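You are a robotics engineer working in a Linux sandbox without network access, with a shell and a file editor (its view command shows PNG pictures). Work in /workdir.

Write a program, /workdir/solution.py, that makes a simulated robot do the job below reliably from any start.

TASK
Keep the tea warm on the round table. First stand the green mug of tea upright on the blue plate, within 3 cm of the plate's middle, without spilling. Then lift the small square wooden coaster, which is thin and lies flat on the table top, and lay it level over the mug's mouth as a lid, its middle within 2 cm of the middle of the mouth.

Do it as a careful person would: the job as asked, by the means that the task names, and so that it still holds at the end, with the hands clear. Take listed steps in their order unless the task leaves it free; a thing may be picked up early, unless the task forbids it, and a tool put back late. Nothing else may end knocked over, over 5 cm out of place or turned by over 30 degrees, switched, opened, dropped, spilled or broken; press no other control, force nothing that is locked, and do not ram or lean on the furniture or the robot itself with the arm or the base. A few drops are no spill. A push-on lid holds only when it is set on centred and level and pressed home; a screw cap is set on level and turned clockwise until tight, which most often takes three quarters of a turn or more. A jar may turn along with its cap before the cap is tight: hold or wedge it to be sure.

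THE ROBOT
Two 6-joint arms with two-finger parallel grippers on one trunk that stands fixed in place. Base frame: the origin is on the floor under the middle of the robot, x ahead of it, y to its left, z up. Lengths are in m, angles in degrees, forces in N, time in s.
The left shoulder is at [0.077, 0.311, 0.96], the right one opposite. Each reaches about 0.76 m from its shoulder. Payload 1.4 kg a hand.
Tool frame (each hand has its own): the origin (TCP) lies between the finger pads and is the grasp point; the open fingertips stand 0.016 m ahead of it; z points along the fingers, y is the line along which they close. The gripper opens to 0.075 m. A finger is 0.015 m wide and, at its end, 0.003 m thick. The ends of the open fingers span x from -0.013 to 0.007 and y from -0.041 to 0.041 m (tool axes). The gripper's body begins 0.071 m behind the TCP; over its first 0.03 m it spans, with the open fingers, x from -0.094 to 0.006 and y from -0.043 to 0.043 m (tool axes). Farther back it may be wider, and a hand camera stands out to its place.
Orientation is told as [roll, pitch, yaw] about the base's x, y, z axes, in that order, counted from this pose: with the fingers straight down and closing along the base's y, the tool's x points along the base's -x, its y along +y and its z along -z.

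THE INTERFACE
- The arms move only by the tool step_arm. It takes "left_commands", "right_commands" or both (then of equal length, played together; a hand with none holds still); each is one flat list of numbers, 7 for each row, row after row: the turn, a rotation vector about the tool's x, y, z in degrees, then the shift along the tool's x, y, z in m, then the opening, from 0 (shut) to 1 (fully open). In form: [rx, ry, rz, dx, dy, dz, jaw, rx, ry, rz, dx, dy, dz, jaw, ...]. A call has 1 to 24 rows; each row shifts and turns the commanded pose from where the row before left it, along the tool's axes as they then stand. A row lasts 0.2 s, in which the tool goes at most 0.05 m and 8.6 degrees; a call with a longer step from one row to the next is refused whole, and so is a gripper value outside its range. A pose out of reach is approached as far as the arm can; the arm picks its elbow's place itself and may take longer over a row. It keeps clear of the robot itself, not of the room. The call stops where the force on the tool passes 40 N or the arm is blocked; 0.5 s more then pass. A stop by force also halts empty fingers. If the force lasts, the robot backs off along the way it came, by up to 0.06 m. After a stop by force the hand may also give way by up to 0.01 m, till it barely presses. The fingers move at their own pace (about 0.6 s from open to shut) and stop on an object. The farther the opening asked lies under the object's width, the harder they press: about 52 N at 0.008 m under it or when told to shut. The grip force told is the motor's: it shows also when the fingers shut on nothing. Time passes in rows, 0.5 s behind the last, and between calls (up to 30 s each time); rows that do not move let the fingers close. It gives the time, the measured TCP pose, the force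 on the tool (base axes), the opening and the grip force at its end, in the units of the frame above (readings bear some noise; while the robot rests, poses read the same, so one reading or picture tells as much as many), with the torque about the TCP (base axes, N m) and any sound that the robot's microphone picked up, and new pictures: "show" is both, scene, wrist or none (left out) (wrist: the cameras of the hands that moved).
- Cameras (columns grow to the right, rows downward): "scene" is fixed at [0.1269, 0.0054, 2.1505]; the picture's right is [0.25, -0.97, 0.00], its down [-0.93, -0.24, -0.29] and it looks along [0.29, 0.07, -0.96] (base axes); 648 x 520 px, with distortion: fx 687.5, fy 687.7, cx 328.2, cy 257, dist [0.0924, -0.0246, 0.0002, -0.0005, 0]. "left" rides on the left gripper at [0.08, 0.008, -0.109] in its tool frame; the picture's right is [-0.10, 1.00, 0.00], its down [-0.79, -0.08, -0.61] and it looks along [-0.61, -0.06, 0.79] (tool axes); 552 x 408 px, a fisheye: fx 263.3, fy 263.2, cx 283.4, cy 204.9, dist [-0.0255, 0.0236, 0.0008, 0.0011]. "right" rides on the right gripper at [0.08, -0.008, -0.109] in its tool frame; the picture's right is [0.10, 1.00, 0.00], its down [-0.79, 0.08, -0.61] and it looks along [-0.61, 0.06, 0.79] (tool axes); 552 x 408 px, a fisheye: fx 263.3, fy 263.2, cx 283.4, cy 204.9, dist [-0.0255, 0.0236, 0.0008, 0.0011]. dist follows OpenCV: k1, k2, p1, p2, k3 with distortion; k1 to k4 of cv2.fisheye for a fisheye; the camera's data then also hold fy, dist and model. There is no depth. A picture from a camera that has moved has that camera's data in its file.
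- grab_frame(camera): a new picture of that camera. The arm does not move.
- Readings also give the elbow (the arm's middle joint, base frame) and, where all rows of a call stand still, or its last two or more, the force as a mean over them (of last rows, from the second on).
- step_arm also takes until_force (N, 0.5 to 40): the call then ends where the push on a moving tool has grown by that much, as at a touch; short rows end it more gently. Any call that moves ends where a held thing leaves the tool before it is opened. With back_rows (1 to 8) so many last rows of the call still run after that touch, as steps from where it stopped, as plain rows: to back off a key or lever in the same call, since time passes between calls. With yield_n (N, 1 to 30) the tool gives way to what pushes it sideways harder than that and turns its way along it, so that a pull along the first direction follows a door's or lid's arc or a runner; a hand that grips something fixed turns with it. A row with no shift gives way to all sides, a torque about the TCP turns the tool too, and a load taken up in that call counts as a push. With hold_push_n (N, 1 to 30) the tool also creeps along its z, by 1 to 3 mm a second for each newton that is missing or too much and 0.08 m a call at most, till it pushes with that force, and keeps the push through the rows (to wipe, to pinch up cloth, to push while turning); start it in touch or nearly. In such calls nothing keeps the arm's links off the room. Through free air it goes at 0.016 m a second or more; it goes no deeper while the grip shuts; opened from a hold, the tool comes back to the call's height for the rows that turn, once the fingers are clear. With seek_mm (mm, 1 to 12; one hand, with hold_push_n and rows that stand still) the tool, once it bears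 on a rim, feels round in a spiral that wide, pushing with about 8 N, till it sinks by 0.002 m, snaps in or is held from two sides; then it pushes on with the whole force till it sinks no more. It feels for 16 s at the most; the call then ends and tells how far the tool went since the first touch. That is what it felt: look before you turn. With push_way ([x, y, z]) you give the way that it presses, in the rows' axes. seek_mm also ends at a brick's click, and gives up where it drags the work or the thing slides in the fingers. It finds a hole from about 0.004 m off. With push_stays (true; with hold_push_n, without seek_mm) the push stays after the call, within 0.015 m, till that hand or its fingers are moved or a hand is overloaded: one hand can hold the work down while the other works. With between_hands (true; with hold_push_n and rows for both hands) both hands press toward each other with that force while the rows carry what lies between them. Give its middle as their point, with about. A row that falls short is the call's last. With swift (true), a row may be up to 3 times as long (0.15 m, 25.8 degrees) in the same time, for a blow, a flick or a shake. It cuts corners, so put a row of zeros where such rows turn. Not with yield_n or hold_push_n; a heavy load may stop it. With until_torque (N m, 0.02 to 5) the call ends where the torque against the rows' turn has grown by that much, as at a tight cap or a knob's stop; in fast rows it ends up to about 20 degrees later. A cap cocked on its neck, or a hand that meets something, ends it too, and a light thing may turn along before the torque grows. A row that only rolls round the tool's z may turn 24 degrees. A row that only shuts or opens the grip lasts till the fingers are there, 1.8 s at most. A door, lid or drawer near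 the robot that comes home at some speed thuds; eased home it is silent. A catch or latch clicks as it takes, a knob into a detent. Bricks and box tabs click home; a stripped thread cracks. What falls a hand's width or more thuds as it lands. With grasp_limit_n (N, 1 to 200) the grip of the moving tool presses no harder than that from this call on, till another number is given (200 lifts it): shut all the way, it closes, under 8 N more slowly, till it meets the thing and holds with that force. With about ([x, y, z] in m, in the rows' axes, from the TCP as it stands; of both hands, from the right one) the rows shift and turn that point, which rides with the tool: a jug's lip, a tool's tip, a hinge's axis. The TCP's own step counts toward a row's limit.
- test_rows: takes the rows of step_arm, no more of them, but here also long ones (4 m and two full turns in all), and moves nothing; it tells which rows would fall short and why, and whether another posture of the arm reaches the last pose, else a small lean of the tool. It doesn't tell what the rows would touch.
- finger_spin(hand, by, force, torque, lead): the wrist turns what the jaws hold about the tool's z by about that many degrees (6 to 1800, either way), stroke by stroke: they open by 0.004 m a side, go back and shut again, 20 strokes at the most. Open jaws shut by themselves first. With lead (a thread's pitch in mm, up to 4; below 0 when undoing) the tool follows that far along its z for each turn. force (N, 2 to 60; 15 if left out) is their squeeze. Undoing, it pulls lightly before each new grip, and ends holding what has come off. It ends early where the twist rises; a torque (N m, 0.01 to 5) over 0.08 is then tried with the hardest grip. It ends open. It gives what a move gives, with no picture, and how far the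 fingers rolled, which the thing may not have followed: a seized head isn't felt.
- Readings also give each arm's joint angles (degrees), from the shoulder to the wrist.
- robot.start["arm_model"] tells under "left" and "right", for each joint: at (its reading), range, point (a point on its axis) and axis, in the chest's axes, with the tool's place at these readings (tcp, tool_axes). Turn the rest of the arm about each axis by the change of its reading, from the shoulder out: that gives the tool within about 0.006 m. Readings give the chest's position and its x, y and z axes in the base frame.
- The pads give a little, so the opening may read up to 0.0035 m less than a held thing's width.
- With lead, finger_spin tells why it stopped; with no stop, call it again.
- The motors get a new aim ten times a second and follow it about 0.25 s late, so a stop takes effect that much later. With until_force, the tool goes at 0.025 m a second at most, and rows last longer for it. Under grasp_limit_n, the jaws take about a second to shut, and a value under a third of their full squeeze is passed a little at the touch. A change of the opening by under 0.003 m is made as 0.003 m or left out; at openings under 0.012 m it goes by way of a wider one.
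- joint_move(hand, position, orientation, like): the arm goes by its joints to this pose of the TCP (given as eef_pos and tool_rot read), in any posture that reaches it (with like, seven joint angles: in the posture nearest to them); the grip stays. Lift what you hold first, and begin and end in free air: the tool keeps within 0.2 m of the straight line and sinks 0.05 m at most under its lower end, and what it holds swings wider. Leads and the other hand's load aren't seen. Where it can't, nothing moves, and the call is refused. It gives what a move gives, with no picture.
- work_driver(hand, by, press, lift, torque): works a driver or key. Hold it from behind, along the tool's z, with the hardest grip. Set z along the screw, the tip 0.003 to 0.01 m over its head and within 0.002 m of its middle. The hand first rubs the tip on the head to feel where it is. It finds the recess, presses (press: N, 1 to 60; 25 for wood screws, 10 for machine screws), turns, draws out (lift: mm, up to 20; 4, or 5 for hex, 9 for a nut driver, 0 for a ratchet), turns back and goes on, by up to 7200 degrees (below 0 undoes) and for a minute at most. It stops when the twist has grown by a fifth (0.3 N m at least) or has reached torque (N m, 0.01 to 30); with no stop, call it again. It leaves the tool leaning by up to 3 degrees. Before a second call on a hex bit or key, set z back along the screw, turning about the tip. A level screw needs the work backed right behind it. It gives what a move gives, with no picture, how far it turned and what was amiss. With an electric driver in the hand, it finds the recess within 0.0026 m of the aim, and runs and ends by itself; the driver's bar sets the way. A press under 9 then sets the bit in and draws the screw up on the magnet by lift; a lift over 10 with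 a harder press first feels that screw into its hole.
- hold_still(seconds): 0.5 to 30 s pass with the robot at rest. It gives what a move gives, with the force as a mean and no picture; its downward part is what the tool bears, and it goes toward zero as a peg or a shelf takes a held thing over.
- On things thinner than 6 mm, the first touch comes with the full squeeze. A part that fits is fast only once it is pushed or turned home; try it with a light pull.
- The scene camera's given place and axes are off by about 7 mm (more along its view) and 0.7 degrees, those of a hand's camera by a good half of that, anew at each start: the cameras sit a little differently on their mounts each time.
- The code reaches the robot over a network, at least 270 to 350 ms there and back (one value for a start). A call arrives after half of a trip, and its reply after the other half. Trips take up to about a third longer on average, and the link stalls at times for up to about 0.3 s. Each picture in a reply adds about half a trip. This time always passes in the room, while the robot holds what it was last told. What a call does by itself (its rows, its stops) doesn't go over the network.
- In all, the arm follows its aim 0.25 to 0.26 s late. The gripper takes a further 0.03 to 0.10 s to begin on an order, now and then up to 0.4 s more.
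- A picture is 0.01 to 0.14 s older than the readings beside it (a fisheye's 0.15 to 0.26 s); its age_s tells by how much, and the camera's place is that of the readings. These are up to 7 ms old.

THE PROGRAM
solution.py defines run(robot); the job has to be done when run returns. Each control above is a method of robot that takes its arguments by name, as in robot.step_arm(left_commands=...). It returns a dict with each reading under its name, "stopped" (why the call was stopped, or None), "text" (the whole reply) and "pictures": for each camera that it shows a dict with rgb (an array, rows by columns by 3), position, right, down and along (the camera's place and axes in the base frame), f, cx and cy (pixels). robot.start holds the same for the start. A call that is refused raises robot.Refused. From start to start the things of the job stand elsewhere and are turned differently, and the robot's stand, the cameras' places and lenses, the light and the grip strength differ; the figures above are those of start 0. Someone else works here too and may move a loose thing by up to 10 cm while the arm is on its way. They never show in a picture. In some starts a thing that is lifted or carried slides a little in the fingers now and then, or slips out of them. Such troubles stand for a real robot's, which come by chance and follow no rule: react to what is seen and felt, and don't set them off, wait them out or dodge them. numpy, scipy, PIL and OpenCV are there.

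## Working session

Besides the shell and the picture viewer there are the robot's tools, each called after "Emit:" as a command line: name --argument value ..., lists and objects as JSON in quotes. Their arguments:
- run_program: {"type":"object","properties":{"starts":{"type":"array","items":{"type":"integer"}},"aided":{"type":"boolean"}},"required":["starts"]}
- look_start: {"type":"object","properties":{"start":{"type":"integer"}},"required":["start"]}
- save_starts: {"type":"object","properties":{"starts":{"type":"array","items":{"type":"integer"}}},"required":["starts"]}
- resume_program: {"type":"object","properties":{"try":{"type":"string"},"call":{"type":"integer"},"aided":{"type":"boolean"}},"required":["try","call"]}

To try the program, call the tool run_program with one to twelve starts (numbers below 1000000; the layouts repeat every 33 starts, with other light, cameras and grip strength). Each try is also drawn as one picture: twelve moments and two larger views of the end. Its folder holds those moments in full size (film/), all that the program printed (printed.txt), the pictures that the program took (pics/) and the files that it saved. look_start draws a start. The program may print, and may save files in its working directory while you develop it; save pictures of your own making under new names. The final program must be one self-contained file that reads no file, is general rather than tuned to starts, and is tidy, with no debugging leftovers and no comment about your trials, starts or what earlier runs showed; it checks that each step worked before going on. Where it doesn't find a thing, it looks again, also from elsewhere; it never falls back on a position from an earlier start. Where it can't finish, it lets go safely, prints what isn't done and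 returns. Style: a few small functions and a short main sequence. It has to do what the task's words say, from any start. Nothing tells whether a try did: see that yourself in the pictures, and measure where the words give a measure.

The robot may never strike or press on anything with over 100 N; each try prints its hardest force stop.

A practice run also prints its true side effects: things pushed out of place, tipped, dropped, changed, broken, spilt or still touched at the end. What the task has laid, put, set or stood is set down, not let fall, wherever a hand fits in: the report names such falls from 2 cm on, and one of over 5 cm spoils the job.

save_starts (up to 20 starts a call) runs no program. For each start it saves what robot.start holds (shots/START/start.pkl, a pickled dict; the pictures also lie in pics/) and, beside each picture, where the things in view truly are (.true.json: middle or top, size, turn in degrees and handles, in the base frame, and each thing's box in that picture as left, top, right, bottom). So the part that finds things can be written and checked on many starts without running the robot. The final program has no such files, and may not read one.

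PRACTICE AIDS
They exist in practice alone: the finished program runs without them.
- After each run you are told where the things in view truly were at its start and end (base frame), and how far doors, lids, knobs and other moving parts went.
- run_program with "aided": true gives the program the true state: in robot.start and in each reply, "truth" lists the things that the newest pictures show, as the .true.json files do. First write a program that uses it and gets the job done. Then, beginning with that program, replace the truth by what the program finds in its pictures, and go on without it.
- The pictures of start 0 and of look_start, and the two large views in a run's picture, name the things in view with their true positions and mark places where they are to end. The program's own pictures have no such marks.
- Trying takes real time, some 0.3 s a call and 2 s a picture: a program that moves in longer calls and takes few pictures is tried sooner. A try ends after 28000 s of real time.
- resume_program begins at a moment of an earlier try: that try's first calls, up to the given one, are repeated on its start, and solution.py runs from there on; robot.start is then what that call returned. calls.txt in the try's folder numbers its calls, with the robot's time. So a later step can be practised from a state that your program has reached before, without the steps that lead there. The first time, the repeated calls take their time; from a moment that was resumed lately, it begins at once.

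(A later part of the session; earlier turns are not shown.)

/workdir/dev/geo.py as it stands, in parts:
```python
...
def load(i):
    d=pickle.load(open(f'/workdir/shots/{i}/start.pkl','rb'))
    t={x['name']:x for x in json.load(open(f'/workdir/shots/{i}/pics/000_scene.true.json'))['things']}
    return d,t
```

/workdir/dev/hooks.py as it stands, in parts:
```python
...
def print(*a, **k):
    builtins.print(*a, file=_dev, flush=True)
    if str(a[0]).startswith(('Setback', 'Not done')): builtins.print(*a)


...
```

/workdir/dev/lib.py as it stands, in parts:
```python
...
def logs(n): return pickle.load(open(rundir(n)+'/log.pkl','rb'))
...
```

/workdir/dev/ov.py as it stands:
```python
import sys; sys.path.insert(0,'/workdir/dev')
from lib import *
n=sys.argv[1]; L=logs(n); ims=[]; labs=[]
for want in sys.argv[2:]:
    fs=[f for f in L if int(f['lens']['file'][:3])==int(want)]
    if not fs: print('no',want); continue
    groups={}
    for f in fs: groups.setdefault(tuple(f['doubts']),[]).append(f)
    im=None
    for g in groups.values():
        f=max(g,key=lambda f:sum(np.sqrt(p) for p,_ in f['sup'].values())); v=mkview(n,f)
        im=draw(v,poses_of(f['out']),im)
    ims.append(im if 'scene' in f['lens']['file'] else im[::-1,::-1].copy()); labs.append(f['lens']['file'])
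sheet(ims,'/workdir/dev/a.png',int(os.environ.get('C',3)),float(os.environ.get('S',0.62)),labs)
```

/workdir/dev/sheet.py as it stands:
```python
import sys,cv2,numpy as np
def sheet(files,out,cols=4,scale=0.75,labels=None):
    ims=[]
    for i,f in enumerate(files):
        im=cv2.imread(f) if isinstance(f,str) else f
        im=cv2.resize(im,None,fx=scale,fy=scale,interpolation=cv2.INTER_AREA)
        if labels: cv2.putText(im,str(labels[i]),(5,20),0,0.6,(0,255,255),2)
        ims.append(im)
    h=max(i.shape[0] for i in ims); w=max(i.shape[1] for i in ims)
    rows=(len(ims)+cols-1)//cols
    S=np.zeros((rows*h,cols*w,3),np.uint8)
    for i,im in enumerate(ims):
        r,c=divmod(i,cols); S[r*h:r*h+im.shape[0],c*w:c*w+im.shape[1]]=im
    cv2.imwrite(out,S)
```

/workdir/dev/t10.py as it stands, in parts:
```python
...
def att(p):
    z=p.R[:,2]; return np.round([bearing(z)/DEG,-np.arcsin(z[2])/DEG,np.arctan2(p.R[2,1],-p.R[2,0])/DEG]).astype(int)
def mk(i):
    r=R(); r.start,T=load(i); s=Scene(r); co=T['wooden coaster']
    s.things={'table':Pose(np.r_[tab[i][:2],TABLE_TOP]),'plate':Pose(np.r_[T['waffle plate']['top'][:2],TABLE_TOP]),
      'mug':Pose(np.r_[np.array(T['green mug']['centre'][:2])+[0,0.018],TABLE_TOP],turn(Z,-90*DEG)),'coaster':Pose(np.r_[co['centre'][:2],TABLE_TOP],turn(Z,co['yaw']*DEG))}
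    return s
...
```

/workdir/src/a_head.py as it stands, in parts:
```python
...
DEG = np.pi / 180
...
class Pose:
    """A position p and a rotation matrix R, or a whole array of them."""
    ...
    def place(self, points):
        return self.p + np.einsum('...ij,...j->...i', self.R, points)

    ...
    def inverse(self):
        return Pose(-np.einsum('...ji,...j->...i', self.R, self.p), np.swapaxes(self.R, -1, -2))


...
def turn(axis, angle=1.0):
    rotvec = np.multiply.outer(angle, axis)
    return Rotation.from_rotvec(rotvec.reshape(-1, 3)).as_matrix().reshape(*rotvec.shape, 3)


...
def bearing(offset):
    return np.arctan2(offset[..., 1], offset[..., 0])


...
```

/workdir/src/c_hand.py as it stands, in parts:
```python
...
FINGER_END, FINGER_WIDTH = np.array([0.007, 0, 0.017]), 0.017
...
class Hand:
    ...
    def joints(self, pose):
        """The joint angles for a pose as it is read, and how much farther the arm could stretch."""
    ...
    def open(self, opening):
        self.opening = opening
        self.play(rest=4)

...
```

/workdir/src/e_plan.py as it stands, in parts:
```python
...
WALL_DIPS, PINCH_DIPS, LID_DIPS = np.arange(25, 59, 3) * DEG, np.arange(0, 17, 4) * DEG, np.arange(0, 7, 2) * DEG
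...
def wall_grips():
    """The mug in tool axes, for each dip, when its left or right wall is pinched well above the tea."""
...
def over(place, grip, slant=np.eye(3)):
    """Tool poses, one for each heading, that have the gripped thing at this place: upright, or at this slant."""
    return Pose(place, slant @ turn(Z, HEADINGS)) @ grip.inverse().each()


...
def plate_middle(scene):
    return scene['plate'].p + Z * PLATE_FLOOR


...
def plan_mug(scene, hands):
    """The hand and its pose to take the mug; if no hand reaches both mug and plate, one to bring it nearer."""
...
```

View /workdir/runs/023_start30/film.png

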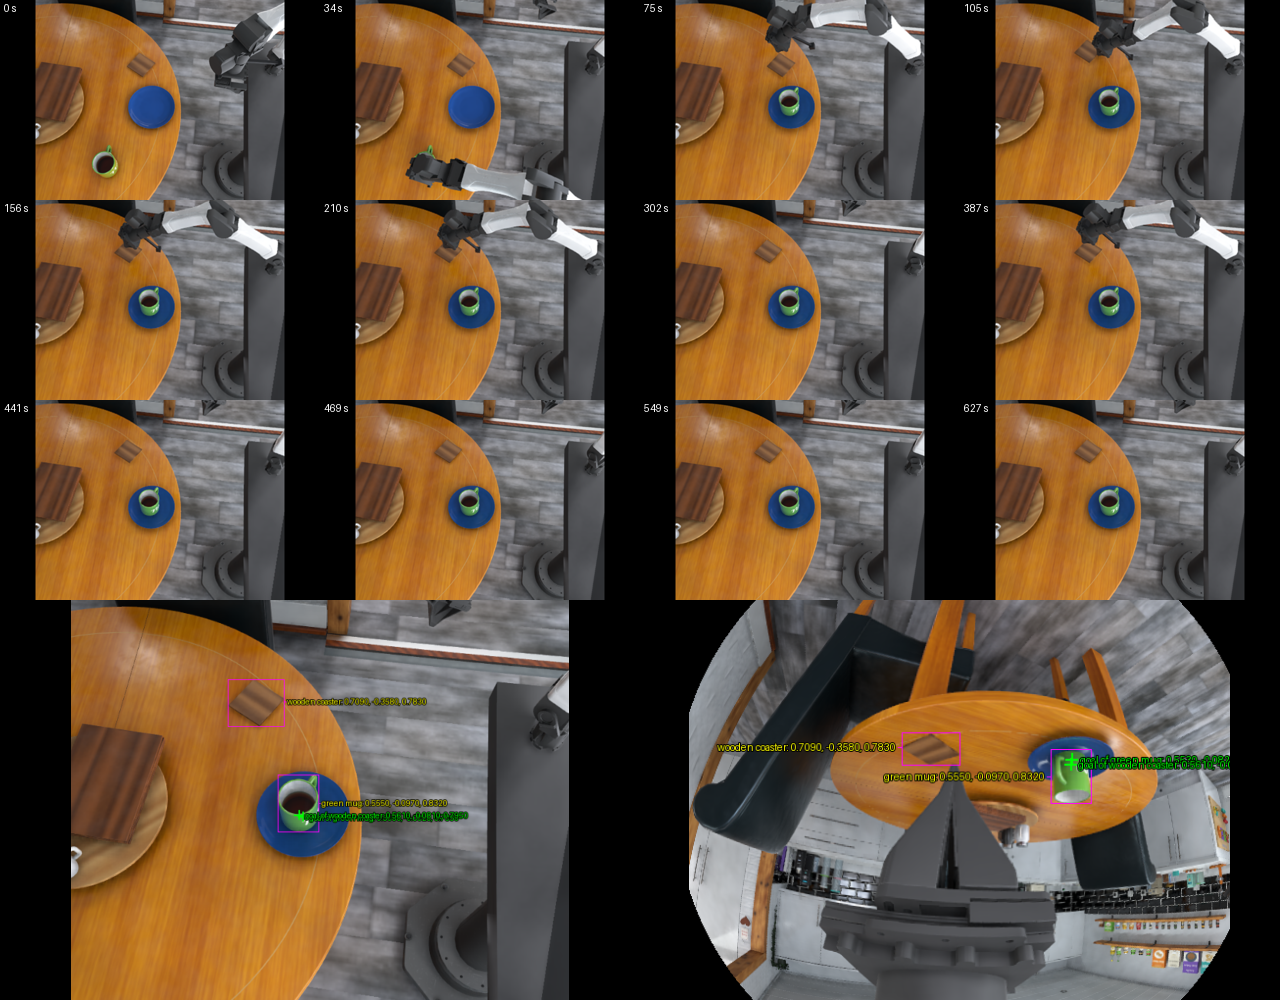

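```bash
cd /workdir && sed -n '85,150p' runs/023_start30/dev.txt | grep -v TRUTH | sed -E 's/trim \[[^]]*\]//; s/the commanded pose is now the measured one//g' | cut -c1-250
```

```text
 76 t156 r move/drive/drive [ 708 -361  831] miss [ 0 -1  5] F [7.3, -1.3, 1.5] gap 0.0000   q [ -4.7  63.3 -35.8 103.6   0.2   0. ]
   look 077_right coaster err [-3 -7  5] [-0.4 -1.7  0.1] chg [0 1 0] miss [-1  0  4] [-0.1 -0.4  0.4] t86/100 p0/0 m0/0 c73/81|t86/100 p0/0 m0/0 c73/81  
 78 t159 r move/drive/drive [ 708 -361  804] miss [0 0 2] F [1.3, -0.3, 0.2] gap 0.0000   q [ -4.7  66.3 -35.3 100.8  -0.3   0.4]
 80 t164 r move/drive/drive [ 714 -362  805] miss [ 0 -1  0] F [-6.1, 0.0, 1.0] gap 0.0000   q [ -4.7  66.8 -35.8  99.2  -0.3   0.6] stops so far: 1
Setback: stopped in row 10 (right hand): the arm was blocked (hand on something outside); 
 81 t166 l travel/drive/drive [299 468 992] miss [-1 -2  2] F [4.0, 5.6, 3.1] gap 0.0407   q [ 48.    1.4  10.3 164.5 -35.7  79.1] stops so far: 1
 82 t167 r withdraw/let_go/relax [ 714 -362  805] miss [0 0 0] F [2.3, 0.3, -0.2] gap 0.0000   q [ -4.8  66.6 -35.4  98.9  -0.3   0.6] stops so far: 1
 83 t169 r move/drive/drive [ 715 -362  865] miss [1 0 0] F [-2.3, 0.5, -1.9] gap 0.0000   q [ -4.7  62.3 -40.7 108.3  -0.5   0.7] stops so far: 1
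 84 t174 r travel/drive/drive [ 302 -471  993] miss [ 2 -1  3] F [3.4, -4.5, 2.9] gap 0.0000   q [-44.5  -0.2  13.7 159.7  32.9 -77.2] stops so far: 1
SURVEY {'table': ([1011, -29, 780], 0), 'plate': ([554, -89, 780], 0), 'mug': ([561, -88, 786], -111), 'coaster': ([710, -365, 780], 61)} inset 138 m34/34 p91/91 m34/34 c45/48
 86 t180 r travel/drive/drive [ 713 -364  899] miss [ 4 -3 17] F [-11.2, 1.5, -1.0] gap 0.0000   q [ -5.   60.1 -44.3 114.    0.    0.1] stops so far: 1
   look 087_right coaster err [-2 -6  4] [-0.3 -1.8  0.2] chg [0 1 0] miss [ 3 -1 14] [-0.1 -1.4  0.3] t99/121 p0/0 m0/0 c50/51|t99/121 p0/0 m0/0 c50/51  
 88 t183 r move/drive/drive [ 709 -360  831] miss [0 0 4] F [-2.4, -1.1, 2.1] gap 0.0000   q [ -4.7  63.8 -36.8 104.6  -0.4   0.4] stops so far: 1
   look 089_right coaster err [-2 -7  4] [-0.4 -1.7  0.1] chg [ 0 -1  0] miss [ 0 -1  4] [-0.2 -0.1 -0.1] t88/102 p0/0 m0/0 c74/81|t88/102 p0/0 m0/0 c74/81  
 90 t186 r move/drive/drive [ 708 -360  802] miss [-1  0  0] F [-2.8, -0.3, 1.7] gap 0.0000   q [ -4.6  66.1 -34.7 100.2  -0.3   0.5] stops so far: 1
 92 t191 r move/drive/drive [ 715 -363  804] miss [-1 -2 -1] F [-2.5, 0.0, -1.1] gap 0.0000   q [ -4.8  66.9 -35.7  98.8  -0.3   0.6] stops so far: 2
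Setback: stopped in row 10 (right hand): the arm was blocked (hand on something outside); 
 93 t192 r withdraw/let_go/relax [ 715 -362  804] miss [0 1 0] F [2.0, 0.3, 0.2] gap 0.0000   q [ -4.7  66.9 -35.8  98.9  -0.2   0.6] stops so far: 2
 94 t195 r move/drive/drive [ 716 -363  863] miss [ 1 -1 -1] F [-0.9, 0.5, -2.3] gap 0.0000   q [ -4.8  62.5 -40.7 107.9  -0.2   0.6] stops so far: 2
 95 t199 r travel/drive/drive [ 302 -470  993] miss [2 0 3] F [1.7, -3.8, 2.4] gap 0.0000   q [-44.5  -0.6  14.1 159.6  33.2 -77.2] stops so far: 2
SURVEY {'table': ([1011, -29, 780], 0), 'plate': ([554, -89, 780], 0), 'mug': ([561, -88, 786], -111), 'coaster': ([710, -365, 780], 61)} inset 138 m34/34 p91/91 m34/34 c45/48
 97 t205 r travel/drive/drive [ 714 -357  907] miss [ 5  3 25] F [-1.1, -0.3, 1.8] gap 0.0000   q [ -4.3  59.3 -43.9 113.7  -0.4   0.6] stops so far: 2
   look 098_right coaster err [-2 -7  5] [-0.2 -1.8  0.2] chg [0 1 0] miss [ 3  4 19] [-0.1 -2.   0.2] t100/123 p0/0 m0/0 c48/48|t100/123 p0/0 m0/0 c48/48  
 99 t209 r move/drive/drive [ 711 -360  830] miss [2 1 3] F [0.8, 0.7, 2.3] gap 0.0000   q [ -4.6  64.8 -38.5 105.5  -0.2   0.4] stops so far: 2
   look 100_right coaster err [-2 -4  5] [-0.4 -1.7  0.3] chg [0 3 0] miss [2 4 3] [-0.1 -0.1  0.3] t86/100 p0/0 m0/0 c73/80|t86/100 p0/0 m0/0 c73/80  
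101 t212 r move/drive/drive [ 709 -362  805] miss [ 0 -1  3] F [0.6, 0.6, 2.1] gap 0.0000   q [ -5.   66.1 -35.1 100.4  -0.3   0.4] stops so far: 2
103 t216 r move/drive/drive [ 711 -360  804] miss [-2  0 -1] F [-1.9, -0.6, 0.3] gap 0.0000   q [ -4.9  66.4 -34.9  99.3  -0.    0.4] stops so far: 3
Setback: stopped in row 10 (right hand): the arm was blocked (hand on something outside); 
104 t218 l travel/drive/drive [ 328  426 1028] miss [-2 -4 -2] F [-1.4, 0.1, -1.0] gap 0.0407   q [ 34.9  -4.7   7.9 158.6 -27.2  47.8] stops so far: 3
105 t219 r withdraw/let_go/relax [ 711 -360  803] miss [0 0 0] F [-5.9, 0.7, 0.9] gap 0.0000   q [ -4.9  66.4 -35.   99.4  -0.1   0.4] stops so far: 3
106 t222 r move/drive/drive [ 712 -359  865] miss [0 1 1] F [9.0, -0.5, -1.7] gap 0.0000   q [ -4.8  61.3 -39.  108.   -0.2   0.5] stops so far: 3
107 t225 r travel/drive/drive [ 332 -431 1035] miss [ 2 -1  5] F [0.2, 2.9, -0.4] gap 0.0000   q [-32.   -5.2   9.3 155.7  23.7 -47.2] stops so far: 3
SURVEY {'table': ([1011, -29, 780], 0), 'plate': ([554, -89, 780], 0), 'mug': ([561, -88, 786], -111), 'coaster': ([710, -365, 780], 61)} inset 138 m34/34 p91/91 m34/34 c44/48
109 t231 r travel/drive/drive [ 709 -359  881] miss [ 0  1 -1] F [10.5, -0.2, -0.3] gap 0.0000   q [ -4.8  61.3 -43.6 114.   -0.1   0.2] stops so far: 3
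   look 110_right coaster err [-2 -6  4] [-0.3 -1.7  0.1] chg [ 0 -3  0] miss [ 0 -1 -1] [-0.1  0.   0.1] t96/117 p0/0 m0/0 c58/60|t97/118 p0/0 m0/0 c58/60  
111 t234 r move/drive/drive [ 708 -360  828] miss [-1  0  1] F [1.9, -0.9, 2.9] gap 0.0000   q [ -4.7  63.8 -36.2 104.   -0.3   0.6] stops so far: 3
   look 112_right coaster err [-3 -7  4] [-0.3 -1.7  0.1] chg [ 0 -1  0] miss [-1  0  1] [ 0.1 -0.1 -0.2] t84/100 p0/0 m0/0 c72/80|t84/100 p0/0 m0/0 c72/80  
113 t238 r move/drive/drive [ 710 -361  802] miss [ 1 -1  1] F [-1.3, -0.4, 2.0] gap 0.0000   q [ -4.7  66.8 -36.2 101.   -0.1   0.4] stops so far: 3
114 t240 r move/drive/drive [ 708 -361  799] miss [-1 -1 -3] F [6.9, -0.8, 7.6] gap 0.0000   q [ -4.7  66.4 -34.4  99.4  -0.5   0.4] stops so far: 3
115 t242 r move/drive/drive [ 648 -343  794] miss [-3  0 -8] F [10.0, -1.2, 3.9] gap 0.0000   q [-3.2 52.9 -6.7 86.  -1.3  1.2] stops so far: 3
   look 116_right table err [-5 -4  6] [-0.6 -2.2 -0.4] chg [-2  3  2] miss [-6  4 -6] [-0.4 -0.  -0.5] t82/94 p0/0 m0/0 c29/46|t81/94 p0/0 m0/0 c29/45  inset 118.2
Setback: the coaster doesn't follow the finger
117 t247 r withdraw/let_go/relax [ 648 -340  798] miss [2 0 2] F [0.5, 0.1, 0.5] gap 0.0000   q [-3.2 52.8 -6.5 85.2 -1.6  1.2] stops so far: 3
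118 t249 r move/drive/drive [ 645 -340  858] miss [0 0 2] F [0.5, -0.4, -1.7] gap 0.0000   q [-3.1 46.  -9.3 95.3 -1.6  1.2] stops so far: 3
119 t253 r travel/drive/drive [ 331 -431 1031] miss [ 1 -1  1] F [-0.6, 1.2, -1.2] gap 0.0000   q [-31.8  -4.2   9.5 155.3  23.8 -47.7] stops so far: 3
SURVEY {'table': ([1011, -29, 780], 0), 'plate': ([554, -89, 780], 0), 'mug': ([561, -88, 786], -111), 'coaster': ([710, -365, 780], 61)} inset 138 m34/34 p91/91 m34/34 c44/48
121 t258 r travel/drive/drive [ 710 -359  887] miss [1 0 5] F [-3.6, -0.1, 0.0] gap 0.0000   q [ -5.1  63.1 -48.2 117.1   1.   -0.4] stops so far: 3
   look 122_right coaster err [-2 -7  4] [-0.3 -1.7  0.1] chg [ 3 -3 -2] miss [ 4 -3  3] [0.2 0.3 1.1] t98/120 p0/0 m0/0 c54/56|t98/120 p0/0 m0/0 c55/56  
123 t262 r move/drive/drive [ 709 -361  829] miss [ 1 -1  2] F [0.4, -1.1, 1.7] gap 0.0000   q [ -4.7  63.8 -36.4 104.    0.    0.2] stops so far: 3
   look 124_right coaster err [-2 -7  5] [-0.4 -1.7  0.1] chg [0 0 0] miss [ 0 -1  3] [-0.1 -0.3  0.3] t85/101 p0/0 m0/0 c72/81|t85/101 p0/0 m0/0 c72/81  
125 t265 r move/drive/drive [ 707 -360  803] miss [-1 -1  1] F [-1.6, -0.2, 2.5] gap 0.0000   q [ -4.7  66.  -34.9 100.9  -0.2   0.6] stops so far: 3
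127 t270 r move/drive/drive [ 714 -363  804] miss [-2 -2 -2] F [-13.4, 1.2, 2.0] gap 0.0000   q [ -4.8  67.  -35.9  99.1  -0.6   0.7] stops so far: 4
Setback: stopped in row 12 (right hand): the arm was blocked (hand on something outside); 
128 t271 l travel/drive/drive [ 380  368 1078] miss [ 0 -2 -2] F [2.7, 4.2, 2.9] gap 0.0407   q [ 22.3   2.8 -10.2 167.2 -30.5  48.5] stops so far: 4
129 t272 r withdraw/let_go/relax [ 715 -363  804] miss [0 0 0] F [-2.0, 0.2, 0.2] gap 0.0000   q [ -4.7  67.  -35.9  99.   -0.5   0.7] stops so far: 4
130 t275 r move/drive/drive [ 716 -362  863] miss [ 1  2 -1] F [4.1, -0.6, -3.5] gap 0.0000   q [ -4.6  62.8 -41.4 108.8  -0.5   0.7] stops so far: 4
131 t278 r travel/drive/drive [ 383 -370 1082] miss [3 0 2] F [3.0, -0.7, 2.0] gap 0.0000   q [-18.9   2.2  -8.1 164.2  26.9 -48.2] stops so far: 4
SURVEY {'table': ([1011, -29, 780], 0), 'plate': ([554, -89, 780], 0), 'mug': ([561, -88, 786], -111), 'coaster': ([710, -365, 780], 61)} inset 138 m34/34 p91/91 m34/34 c45/48
133 t284 r travel/drive/drive [ 710 -362  884] miss [ 1 -2  2] F [0.8, -0.1, 0.9] gap 0.0000   q [ -4.8  61.3 -44.  114.   -0.1   0.4] stops so far: 4
   look 134_right coaster err [-2 -7  4] [-0.3 -1.7  0.1] chg [0 0 0] miss [ 2 -2  2] [ 0.1 -0.4  0. ] t98/119 p0/0 m0/0 c55/58|t98/119 p0/0 m0/0 c55/58  
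135 t287 r move/drive/drive [ 709 -362  828] miss [ 0 -2  1] F [-3.9, 0.3, 1.3] gap 0.0000   q [ -4.8  64.1 -36.9 104.6   0.1   0.3] stops so far: 4
```

```bash
cd /workdir && C=3 S=0.5 python3 dev/ov.py 23_30 48 52 63 67 69 77
```

```text
(no output)
```

View /workdir/dev/a.png

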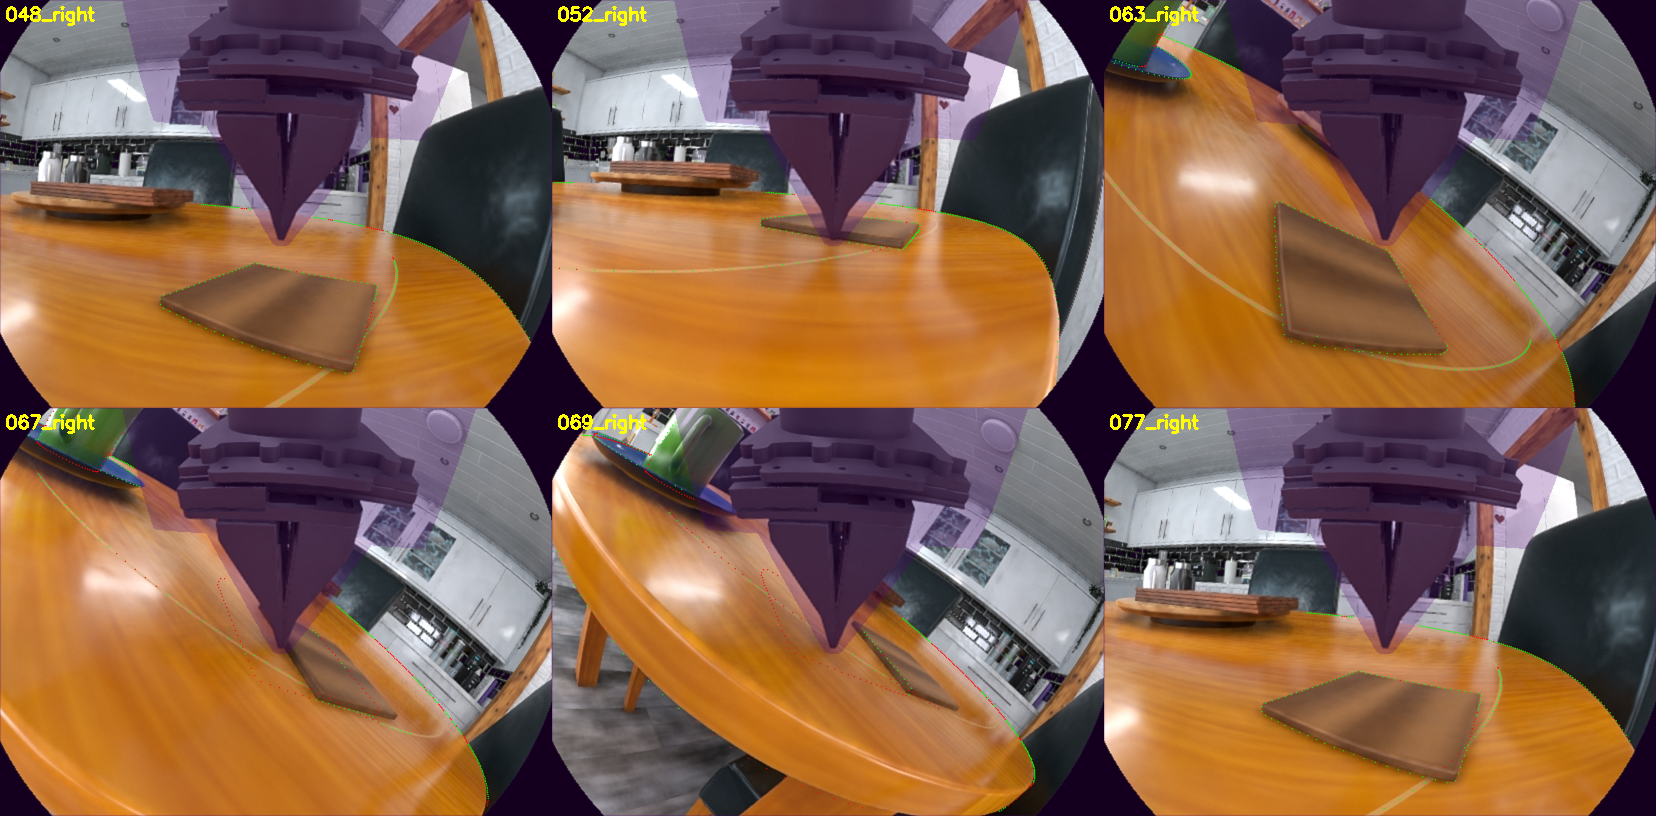

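```bash
cd /workdir && cat > dev/t27.py <<'E'
exec(open('dev/lib.py').read())
for d in sorted(glob.glob('runs/0[12][0-9]_*')):
    if int(d[5:8])<17 or not os.path.exists(d+'/log.pkl'): continue
    n=d[5:8]+'_'+d.split('start')[1]; G={}
    for f in logs(n):
        if f['ctx'] and 'camera' in f['doubts'] and f['ctx']['anchor']=='table' and f['doubts'].get('coaster',[0])[0]>0.01: G.setdefault(f['lens']['file'],[]).append(f)
    out=[]
    for k,g in G.items():
        f=max(g,key=lambda f:sum(np.sqrt(p) for p,_ in f['sup'].values()))
        hp=Pose(*f['out']['camera'])@Pose(*f['ctx']['mount']).inverse(); c=Pose(*f['out']['coaster'])
        tip=hp.place(FINGER_END); h=bearing(hp.R[:,2]); dip=-np.arcsin(hp.R[2,2])/DEG; roll=np.arctan2(hp.R[2,1],-hp.R[2,0])/DEG
        o=(tip-c.p)@turn(Z,h)
        out.append(('%s dip%.0f roll%.0f hd%.0f'%(k[:3],dip,roll,h/DEG) if not out or abs(dip-d0)>3 else '')+' (%d,%d,%d)'%tuple(o*1000)); d0=dip
    if out: print(n,''.join(out[:9]))
E
python3 dev/t27.py
```

```text
017_11 048 dip49 roll0 hd5 (8,5,4)060 dip58 roll-1 hd3 (6,1,3) (3,2,5) (1,3,6) (0,4,6) (-3,6,6) (-5,6,6)
017_16 042 dip59 roll-0 hd6 (6,2,6) (6,2,6) (6,2,7)
017_17 050 dip49 roll0 hd0 (7,3,4)062 dip59 roll1 hd2 (4,3,5) (3,2,6) (2,2,6)
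017_18 068 dip54 roll-1 hd1 (6,3,5) (5,3,5) (3,3,6) (1,4,6) (1,4,6)
017_20 040 dip59 roll1 hd1 (5,3,5) (3,2,6) (2,2,5) (0,2,5)
017_24 046 dip49 roll0 hd10 (3,3,4) (-1,2,5) (-3,2,5) (-7,2,5)
017_26 044 dip59 roll1 hd7 (3,2,4) (-1,2,5) (-4,2,5) (-4,2,5)
017_28 050 dip59 roll0 hd11 (4,1,5) (3,1,6) (2,1,6) (1,0,6)
017_31 099 dip40 roll-0 hd-5 (5,9,2) (4,7,4) (8,6,2) (5,8,4) (5,8,4) (-7,14,-2) (14,4,4) (12,4,4) (-22,14,1)
017_7 042 dip59 roll-0 hd10 (6,3,5) (5,3,5) (4,3,5)
017_9 077 dip59 roll1 hd2 (3,2,6) (0,1,6) (-2,1,6) (-4,1,6) (-6,0,6)
018_10 042 dip60 roll-0 hd0 (3,3,5) (1,3,5) (-2,4,5) (-3,5,5)
018_12 059 dip58 roll1 hd7 (6,2,5) (6,1,5) (3,1,5) (3,0,5) (3,0,5) (2,-2,5)
018_13 040 dip54 roll1 hd11 (6,1,5) (3,1,5) (0,0,5) (-1,0,6)
018_14 040 dip59 roll1 hd8 (6,3,5) (5,3,5) (5,3,5)
018_15 040 dip59 roll-1 hd4 (8,2,3) (3,3,6) (1,4,6) (0,5,6)
018_18 040 dip59 roll-0 hd11 (5,1,5) (4,2,6) (3,2,6) (2,2,6) (0,2,6)
018_29 063 dip45 roll-0 hd-4 (-10,3,5) (-15,2,5) (-16,2,5) (-18,2,5) (-18,2,5)
018_31 098 dip49 roll1 hd1 (3,3,4) (0,1,4) (-1,0,5)
018_4 044 dip54 roll1 hd11 (6,2,4) (1,0,5) (0,0,5) (-2,0,5) (-3,0,5)
018_5 048 dip59 roll1 hd7 (6,1,5) (5,1,5) (2,0,5) (1,-1,5) (-1,-3,5) (-1,-3,5)
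018_6 038 dip59 roll1 hd-3 (5,4,5) (3,3,6) (1,2,6) (0,2,6)
018_8 040 dip59 roll1 hd7 (5,1,6) (3,1,6) (1,0,6) (1,0,6) (0,0,6)
023_0 044 dip59 roll1 hd2 (4,4,6) (0,3,6) (-2,4,6) (-3,4,6)
023_1 042 dip59 roll0 hd11 (4,0,5) (3,0,5) (1,0,5) (0,0,5) (-1,0,5)
023_19 055 dip60 roll0 hd1 (3,3,5) (1,3,5) (0,2,5) (-1,2,5)
023_2 044 dip54 roll1 hd8 (5,1,5) (3,1,6) (2,0,6) (1,0,6)
023_21 088 dip59 roll1 hd7 (5,2,5) (4,2,5) (3,2,5) (2,1,5)
023_22 040 dip59 roll1 hd12 (4,1,5) (3,1,6) (2,1,6) (0,1,6)
023_23 062 dip59 roll0 hd11 (6,0,6) (6,0,6) (6,0,6)
023_25 077 dip54 roll0 hd1 (6,0,4) (3,0,5) (3,0,5) (1,0,5)
023_27 044 dip49 roll0 hd7 (4,1,5) (2,1,5) (1,1,5) (-1,0,5) (-3,0,5) (-6,0,5)
023_3 042 dip59 roll1 hd11 (5,1,4) (3,0,4) (2,0,5) (1,0,4)
023_30 052 dip41 roll-0 hd-8 (-54,12,0) (-19,0,0) (-26,-18,1) (-42,31,0)
023_32 064 dip59 roll0 hd1 (5,2,5) (4,2,6) (4,3,5)
```

```bash
cd /workdir && for s in 23 25; do echo == $s; sed -n '/NOTE dip/,/set_down/p' runs/023_start$s/dev.txt | grep -v TRUTH | sed -E 's/trim \[[^]]*\]//; s/err \[.*held/held/; s/ q \[.*//' | cut -c1-170 | head -64; done
```

```text
== 23
NOTE dip 25 gap 0.0072
 17 t33 l move_mug/drive/drive [649 228 878] miss [-2  0 -3] F [3.7, -0.2, -6.9] gap 0.0070  
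   look 018_left plate held [644 189 781] tilt [ 0.6 -1.3] grip [ 83 -35  40] 
 19 t36 l move/drive/drive [650 227 888] miss [ 1 -1  5] F [0.5, -2.1, -6.2] gap 0.0076  
   look [] plate err [ 15   1 -25] [0.2 5.  0.9] chg [0 0 0] miss [0 0 0] [0. 0. 0.]   
Setback: the mug has left the fingers
 22 t39 l withdraw/let_go/relax [658 224 918] miss [0 0 0] F [0.0, 0.7, -1.2] gap 0.0000  
 23 t41 l move/drive/drive [658 225 981] miss [0 0 3] F [2.1, -1.0, -3.0] gap 0.0000  
 24 t45 l travel/drive/drive [ 332  431 1034] miss [2 1 4] F [0.7, 0.5, 3.3] gap 0.0000  
SURVEY {'table': ([1022, -22, 780], 0), 'plate': ([683, -10, 780], 0), 'mug': ([645, 203, 780], -87), 'coaster': ([559, -222, 780], 47)} inset 85 m46/46 p100/100 m46/46 c
 26 t49 l travel/drive/drive [616 242 972] miss [1 1 6] F [-1.0, 0.0, -0.7] gap 0.0400  
   look 027_left mug err [ 20   5 -22] [-0.   4.3  0.1] chg [4 4 3] miss [5 5 9] [-0.3 -1.2 -0.9] t85/123 p48/49 m69/87 c0/0|t87/123 p48/49 m68/87 c0/0  
 28 t53 l move/drive/drive [651 238 914] miss [0 1 0] F [-6.5, 1.2, 0.6] gap 0.0400  
   look 029_left mug err [ 18   6 -23] [-0.1  4.3  0.6] chg [-2  1 -1] miss [-1  2 -1] [ 0.  -0.1  0.6] t98/111 p42/43 m47/59 c0/0|t98/111 p42/43 m47/59 c0/0  
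 30 t56 l move/drive/drive [651 238 870] miss [0 1 1] F [1.8, -0.1, 0.8] gap 0.0400  
   look 031_left mug err [ 17   6 -20] [0.  4.6 0.5] chg [-1  0  2] miss [-1  1  3] [0.1 0.4 0.2] t86/111 p46/48 m64/69 c0/0|t86/112 p46/49 m64/69 c0/0  
 32 t59 l pinch/pinch/open [650 238 872] miss [-1  1  3] F [-0.5, 1.1, 3.2] gap 0.0059  
 33 t60 l pinch/pinch/relax [650 238 873] miss [0 0 1] F [-1.0, 0.5, 0.7] gap 0.0058  
 34 t62 l move/drive/drive [650 238 875] miss [0 1 3] F [-2.1, 0.6, -3.7] gap 0.0058  
NOTE dip 25 gap 0.0058
 35 t64 l move_mug/drive/drive [651 239 879] miss [ 0  0 -2] F [2.8, 0.8, -8.2] gap 0.0058  
   look 036_left plate held [648 204 782] tilt [-1.3 -2. ] grip [ 83 -33  42] 
 37 t66 l move/drive/drive [647 239 879] miss [-3  0 -5] F [-0.4, -1.4, -8.1] gap 0.0056  
   look 038_left plate held [643 206 784] tilt [-1.2 -4.6] grip [ 84 -26  45] 
 39 t69 l move/drive/drive [649 240 885] miss [0 0 0] F [-8.6, -0.9, -3.9] gap 0.0054  
   look 040_left plate held [644 205 792] tilt [ 0.4 -1. ] grip [ 85 -24  45] 
 41 t72 l move_mug/drive/drive [664 174 902] miss [ 0  1 -2] F [-7.4, 1.2, -6.0] gap 0.0043  
   look 042_left plate held [655 138 810] tilt [0.2 1.8] grip [ 83 -29  46] 
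 43 t77 l move_mug/drive/drive [698  25 892] miss [1 2 1] F [-12.1, 6.2, -5.1] gap 0.0041  
   look 044_left plate held [685   2 799] tilt [ 0.  -0.6] grip [ 83 -30  47] 
 45 t79 l move/drive/drive [699  25 894] miss [2 1 3] F [1.7, -0.2, -4.2] gap 0.0041  
   look 046_left plate held [685  -9 800] tilt [-0.4  0.3] grip [ 83 -30  46] 
 47 t83 l move/drive/drive [701  25 881] miss [2 0 2] F [8.5, -3.7, -2.5] gap 0.0041  
 48 t84 l move/drive/drive [701  25 879] miss [1 0 0] F [-1.3, 0.6, 0.9] gap 0.0041  
   look 049_left plate held [688 -10 788] tilt [-0.7  0.8] grip [ 82 -31  47] 
 50 t87 l set_down/let_go/relax [701  26 880] miss [ 0  1 -1] F [-6.9, 2.7, 0.0] gap 0.0041  
== 25
NOTE dip 24 gap 0.0038
 17 t33 l move_mug/drive/drive [714 238 879] miss [-1  0 -2] F [-8.0, 1.2, -5.3] gap 0.0035  
   look 018_left plate held [710 205 782] tilt [-0.  -2.2] grip [ 84 -33  43] 
 19 t36 l move/drive/drive [709 239 878] miss [-2 -1 -8] F [0.3, -0.6, -7.3] gap 0.0035  
   look 020_left plate held [707 201 783] tilt [ 0.7 -0.1] grip [ 85 -33  44] 
 21 t38 l move/drive/drive [710 242 880] miss [-1  2 -6] F [-6.7, -0.7, -6.8] gap 0.0032  
   look 022_left plate held [707 207 784] tilt [ 0.9 -0.6] grip [ 88 -32  45] 
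 23 t41 l move/drive/drive [711 240 885] miss [-1  1 -4] F [0.2, -0.8, -7.8] gap 0.0032  
   look 024_left plate held [708 206 787] tilt [ 0.7 -0.6] grip [ 88 -32  45] 
 25 t44 l move_mug/drive/drive [698 180 890] miss [0 0 0] F [4.9, -0.6, -6.1] gap 0.0032  
   look 026_left plate held [697 152 786] tilt [-1.4 -4.3] grip [ 93 -25  47] 
 27 t47 l move/drive/drive [698 179 889] miss [-1 -1 -4] F [-7.8, 1.3, -6.6] gap 0.0032  
   look 028_left plate held [691 144 787] tilt [ 0.3 -2.6] grip [ 94 -21  47] 
 29 t50 l move_mug/drive/drive [688 131 894] miss [ 0 -1  1] F [8.1, -1.6, -6.2] gap 0.0035  
   look 030_left plate held [683 102 791] tilt [-0.9 -2.4] grip [ 95 -16  48] 
 31 t52 l move/drive/drive [689 133 894] miss [0 0 1] F [6.6, -2.2, -4.3] gap 0.0035  
   look 032_left plate held [682  99 792] tilt [-1.  -2.4] grip [ 96 -13  48] 
 34 t57 l move_mug/drive/drive [694  82 971] miss [0 1 0] F [-0.5, 0.0, -0.2] gap 0.0000  
Setback: the mug has left the fingers
 35 t58 l withdraw/let_go/relax [694  82 971] miss [0 0 0] F [0.2, -0.3, -0.4] gap 0.0000  
 36 t60 l move/drive/drive [ 694   83 1032] miss [0 1 1] F [-0.4, 0.2, -2.2] gap 0.0000  
 37 t64 l travel/drive/drive [ 331  432 1030] miss [1 2 0] F [-1.5, -3.6, -3.2] gap 0.0000  
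SURVEY {'table': ([1071, -84, 780], 0), 'plate': ([627, -97, 780], 0), 'mug': ([674, 91, 780], -90), 'coaster': ([647, -281, 780], 79)} inset 122 m31/36 p87/87 m31/36 c48
 39 t69 l travel/drive/drive [647 134 972] miss [-3  0  6] F [-3.8, 1.2, -1.0] gap 0.0400  
   look 040_left mug err [ 9 -8 -1] [ 2.2 -1.2 -2.2] chg [2 1 3] miss [0 1 9] [-0.  -0.6 -0.7] t108/141 p38/38 m66/87 c16/20|t108/141 p38/38 m66/87 c16/20  
 41 t73 l move/drive/drive [682 125 915] miss [-2  1  0] F [-4.8, 2.1, 1.0] gap 0.0400  
   look 042_left mug err [ 9 -6 -1] [ 2.2 -1.  -2.2] chg [0 2 0] miss [-2  2  1] [ 0.3  0.1 -0.3] t96/107 p44/43 m63/101 c8/18|t96/107 p44/43 m64/101 c7/18  
 43 t76 l move/drive/drive [685 125 871] miss [0 1 2] F [0.3, 0.2, 1.4] gap 0.0400  
   look 044_left mug err [ 9 -6 -1] [ 2.2 -1.  -2. ] chg [0 0 0] miss [0 1 2] [-0.2 -0.2  0.1] t86/102 p43/42 m52/65 c0/17|t86/102 p43/42 m52/65 c0/17  
 45 t79 l pinch/pinch/open [685 125 871] miss [0 0 2] F [-1.4, 0.6, 2.5] gap 0.0064  
 46 t80 l pinch/pinch/relax [685 124 872] miss [ 0 -1  1] F [-0.5, 0.8, -1.7] gap 0.0064  
 47 t82 l move/drive/drive [686 125 873] miss [1 0 2] F [-2.1, 0.9, -4.5] gap 0.0064  
NOTE dip 24 gap 0.0064
 48 t83 l move_mug/drive/drive [685 125 876] miss [-2  1 -7] F [-1.6, 0.7, -8.3] gap 0.0061  
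   look 049_left plate held [676  90 781] tilt [-0.9 -0.9] grip [ 82 -33  41] 
 50 t86 l move/drive/drive [683 125 879] miss [-3  1 -6] F [-7.5, 0.9, -6.9] gap 0.0058  
   look 051_left plate held [672  91 790] tilt [ 0.4 -0.5] grip [ 82 -33  41] 
 52 t88 l move/drive/drive [686 124 886] miss [0 0 1] F [-8.0, 1.3, -3.8] gap 0.0058  
   look 053_left plate held [676  91 797] tilt [ 0.1 -0.4] grip [ 82 -33  41] 
 54 t91 l move_mug/drive/drive [675  81 899] miss [-1  0 -3] F [4.9, -2.1, -6.8] gap 0.0058  
   look 055_left plate held [662  50 807] tilt [ 0.4 -0.3] grip [ 81 -33  41] 
 56 t94 l move/drive/drive [675  82 899] miss [-2  1 -3] F [-6.0, 1.1, -4.4] gap 0.0058  
   look 057_left plate held [663  50 810] tilt [ 0.4 -0.3] grip [ 81 -33  41] 
 58 t98 l move_mug/drive/drive [645 -68 890] miss [0 0 1] F [-7.1, 4.9, -4.1] gap 0.0035  
   look 059_left plate held [ 635 -100  794] tilt [-2.2  0.6] grip [ 82 -34  49] 
 60 t101 l move/drive/drive [643 -63 889] miss [-1  1 -4] F [-1.7, 1.7, -6.1] gap 0.0035  
   look 061_left plate held [625 -97 793] tilt [ 0.1 -0.3] grip [ 82 -34  49] 
 62 t104 l move/drive/drive [642 -66 884] miss [ 0 -1  3] F [3.2, -2.1, -3.4] gap 0.0035  
 63 t106 l move/drive/drive [641 -65 880] miss [0 0 0] F [5.7, -4.0, 1.0] gap 0.0035  
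   look 064_left plate held [626 -99 788] tilt [-0.3  0.2] grip [ 82 -34  49] 
 65 t109 l set_down/let_go/relax [642 -66 881] miss [ 0  0 -1] F [-6.2, 4.2, -0.7] gap 0.0035  
```

```bash
cd /workdir && cat dev/t10.py; grep -h '!!' runs/02*/dev.txt | cut -c1-330 | head -8; cat > dev/t28.py <<'E'
exec(open('dev/lib.py').read())
rows=[]
for d in sorted(glob.glob('runs/0[12][0-9]_*')):
    if int(d[5:8])<16 or not os.path.exists(d+'/moves.pkl'): continue
    for m in pickle.load(open(d+'/moves.pkl','rb')):
        rows.append((m['a1'][2]/DEG,m['m1'][2]/DEG,d[5:],m['n'],m['load'],(m['m1']-m['a1'])/DEG))
rows.sort(key=lambda r:r[0])
for r in rows[:25]: print('%.1f %.1f'%r[:2],*r[2:])
E
python3 dev/t28.py
```

```text
import sys,time,pickle; sys.path.insert(0,'dev')
from geo import load
exec(''.join(open('src/'+f).read() for f in ('a_head.py','b_vision.py','c_hand.py','d_scene.py','e_plan.py')))
np.set_printoptions(precision=3,suppress=True,linewidth=200)
tab=pickle.load(open('dev/tab.pkl','rb'))
class R: pass
def att(p):
    z=p.R[:,2]; return np.round([bearing(z)/DEG,-np.arcsin(z[2])/DEG,np.arctan2(p.R[2,1],-p.R[2,0])/DEG]).astype(int)
def mk(i):
    r=R(); r.start,T=load(i); s=Scene(r); co=T['wooden coaster']
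    s.things={'table':Pose(np.r_[tab[i][:2],TABLE_TOP]),'plate':Pose(np.r_[T['waffle plate']['top'][:2],TABLE_TOP]),
      'mug':Pose(np.r_[np.array(T['green mug']['centre'][:2])+[0,0.018],TABLE_TOP],turn(Z,-90*DEG)),'coaster':Pose(np.r_[co['centre'][:2],TABLE_TOP],turn(Z,co['yaw']*DEG))}
    return s
if __name__=='__main__':
  for i in map(int,sys.argv[1:]) if sys.argv[1:] else range(33):
    s=mk(i); t0=time.time(); out=f'{i:2d} '
    try:
        for k in range(3):
            h,p=plan_mug(s,s.hands); h.grip=p.inverse()@s['mug']; d=plan_mug_place(s,h); q=d@h.grip.inverse()
            out+=f"{h.side[0]}{att(p)[:2]}>{att(q)[0]} {s.comfort(h,p,ignore=['mug']):.1f}/{s.comfort(h,q,ignore=['mug','handle']):.1f} "
            s.things['mug']=d
            if span(d.p-s['plate'].p)<0.01: break
        e=plan_edge(s); h,p=plan_press(s,e)
        out+=f"| edge {e[:2]} m{s.inset(e)*1000:.0f} d{span(e-s['coaster'].p):.2f} {h.side[0]}{att(p)} {h.ease(p):.1f}"
        s.things['coaster']=Pose(e,s['coaster'].R); h,p,g=plan_pinch(s); ps,c=lid_poses(s,h,g); q=ps[peak(c)]
        out+=f" | {h.side[0]}{att(p)} {s.comfort(h,p):.1f} q{np.round(h.joints(p)[0][3:5]/DEG)} > {att(q)[:2]} {c.max():.1f} q{np.round(h.joints(q)[0][3:5]/DEG)}"
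    except Exception as e: out+=repr(e)
    print(out,'%.1fs'%(time.time()-t0))
      !! 28 left hand out of reach, approached as far as the arm can: row 1 (row 1: the arm can't take that pose from this posture; short by 0.0 m and 8.0 degrees)
      !! 167 right hand out of reach, approached as far as the arm can: row 13 (row 13: the arm is stretched; short by 0.011 m and 1.0 degrees)
      !! 227 right hand out of reach, approached as far as the arm can: row 4 (row 4: the arm is stretched; short by 0.022 m and 0.0 degrees)
-76.9 -72.4 017_start9 67 0.0 [-0.  -2.   4.5 -3.2 -0.   0.2]
-72.7 -71.5 023_start30 168 0.0 [-0.1 -0.6  1.2 -0.4  0.  -0. ]
-71.2 -71.1 023_start30 228 0.0 [-0.   0.2  0.2  0.2  0.1  0. ]
-62.3 -65.9 021_start9 135 0.0 [ 0.   2.  -3.5  1.9  0.1 -0.2]
-58.5 -56.2 017_start9 60 3.6 [0.  0.9 2.3 4.8 0.3 0.9]
-58.5 -56.2 017_start9 61 3.6 [0.1 0.9 2.3 4.8 0.2 0.9]
-57.1 -53.6 017_start9 58 3.6 [0.2 0.4 3.5 3.8 0.1 1.4]
-57.1 -54.3 017_start9 59 3.6 [0.1 0.8 2.8 4.2 0.2 1.1]
-55.2 -53.5 017_start9 56 3.6 [0.2 1.1 1.7 4.4 0.2 1. ]
-55.2 -53.6 017_start9 57 3.6 [0.2 1.  1.6 4.4 0.2 1. ]
-55.0 -53.7 017_start9 63 0.0 [ 0.1 -0.7  1.3 -0.4  0.1  0.5]
-55.0 -53.9 017_start9 64 0.0 [ 0.1 -0.6  1.2 -0.2  0.1  0.4]
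-54.9 -53.0 017_start9 62 3.6 [0.1 0.7 1.9 3.3 0.2 1.1]
-53.9 -54.5 017_start9 65 0.0 [ 0.   0.3 -0.6  0.4  0.   0.2]
-53.9 -54.6 017_start9 66 0.0 [ 0.   0.2 -0.7  0.3  0.1  0.3]
-51.5 -50.1 020_start9 71 0.0 [-0.   0.8  1.5 -1.   0.1  0. ]
-49.6 -49.9 021_start9 128 3.6 [-0.1  2.3 -0.3  5.8 -0.  -1. ]
-49.6 -49.8 021_start9 129 3.6 [-0.1  2.3 -0.3  5.8 -0.1 -0.9]
-48.9 -47.1 020_start12 34 0.0 [ 0.1 -0.6  1.8 -1.1 -0.1  0.1]
-48.6 -48.4 021_start9 126 3.6 [-0.4  2.1  0.1  5.3 -0.2 -1.1]
-48.6 -48.3 021_start9 127 3.6 [-0.3  2.1  0.2  5.2 -0.2 -1.1]
-48.3 -49.2 021_start9 133 0.0 [-0.   0.3 -1.   1.1  0.  -0.1]
-48.3 -49.1 021_start9 134 0.0 [-0.1  0.3 -0.8  0.6  0.1 -0.1]
-48.0 -47.9 021_start9 130 3.6 [-0.1  1.4  0.1  5.9 -0.1 -0.9]
-47.8 -47.5 017_start11 53 0.0 [-0.  -0.8  0.3  0.2  0.3 -0.4]
```

```bash
cd /workdir && cat > dev/t29.py <<'E'
import sys; sys.path.insert(0,'dev')
import t10; from t10 import *
t10.WALL_DIPS=WALL_DIPS=np.arange(16,59,1)*DEG
def best(s,h,place,sl,ymax=20):
    poses=over(place,wall_grips()); q,slack=h.joints(poses)
    ok=(slack>sl)&(abs(q[...,4])<ymax*DEG)&(q[...,3]>12*DEG)
    return int(round(WALL_DIPS[ok.any((1,2))].max()/DEG)) if ok.any() else 0
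for i in range(33):
    s=mk(i); L,R_=s.hands
    h,p=plan_mug(s,s.hands)
    print(i,'now',h.side[0],att(p)[1],' take L',best(s,L,s['mug'].p+Z*0.012,0.008),'put L',best(s,L,plate_middle(s)+Z*0.018,0.008),'R',best(s,R_,plate_middle(s)+Z*0.018,0.008))
E
python3 dev/t29.py
```

```text
0 now l 36  take L 53 put L 46 R 57
1 now l 38  take L 58 put L 48 R 47
2 now l 48  take L 58 put L 58 R 58
3 now l 57  take L 58 put L 58 R 58
4 now l 48  take L 58 put L 58 R 58
5 now l 41  take L 53 put L 58 R 58
6 now l 55  take L 58 put L 58 R 58
7 now l 57  take L 58 put L 58 R 58
8 now l 58  take L 58 put L 58 R 58
9 now l 48  take L 58 put L 0 R 31
10 now l 34  take L 58 put L 44 R 58
11 now l 38  take L 53 put L 48 R 58
12 now l 48  take L 58 put L 58 R 58
13 now l 53  take L 58 put L 58 R 54
14 now l 33  take L 58 put L 43 R 40
15 now l 42  take L 58 put L 52 R 58
16 now l 58  take L 58 put L 58 R 58
17 now l 24  take L 58 put L 33 R 50
18 now l 58  take L 58 put L 58 R 58
19 now l 26  take L 58 put L 37 R 58
20 now l 41  take L 58 put L 51 R 58
21 now l 37  take L 58 put L 47 R 53
22 now l 33  take L 58 put L 43 R 34
23 now l 26  take L 58 put L 36 R 39
24 now l 31  take L 58 put L 42 R 40
25 now l 28  take L 49 put L 38 R 58
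26 now l 40  take L 51 put L 58 R 58
27 now l 42  take L 58 put L 52 R 55
28 now l 57  take L 58 put L 58 R 58
29 now l 21  take L 58 put L 28 R 55
30 now l 40  take L 51 put L 52 R 58
31 now l 20  take L 58 put L 26 R 38
32 now l 46  take L 58 put L 56 R 58
```

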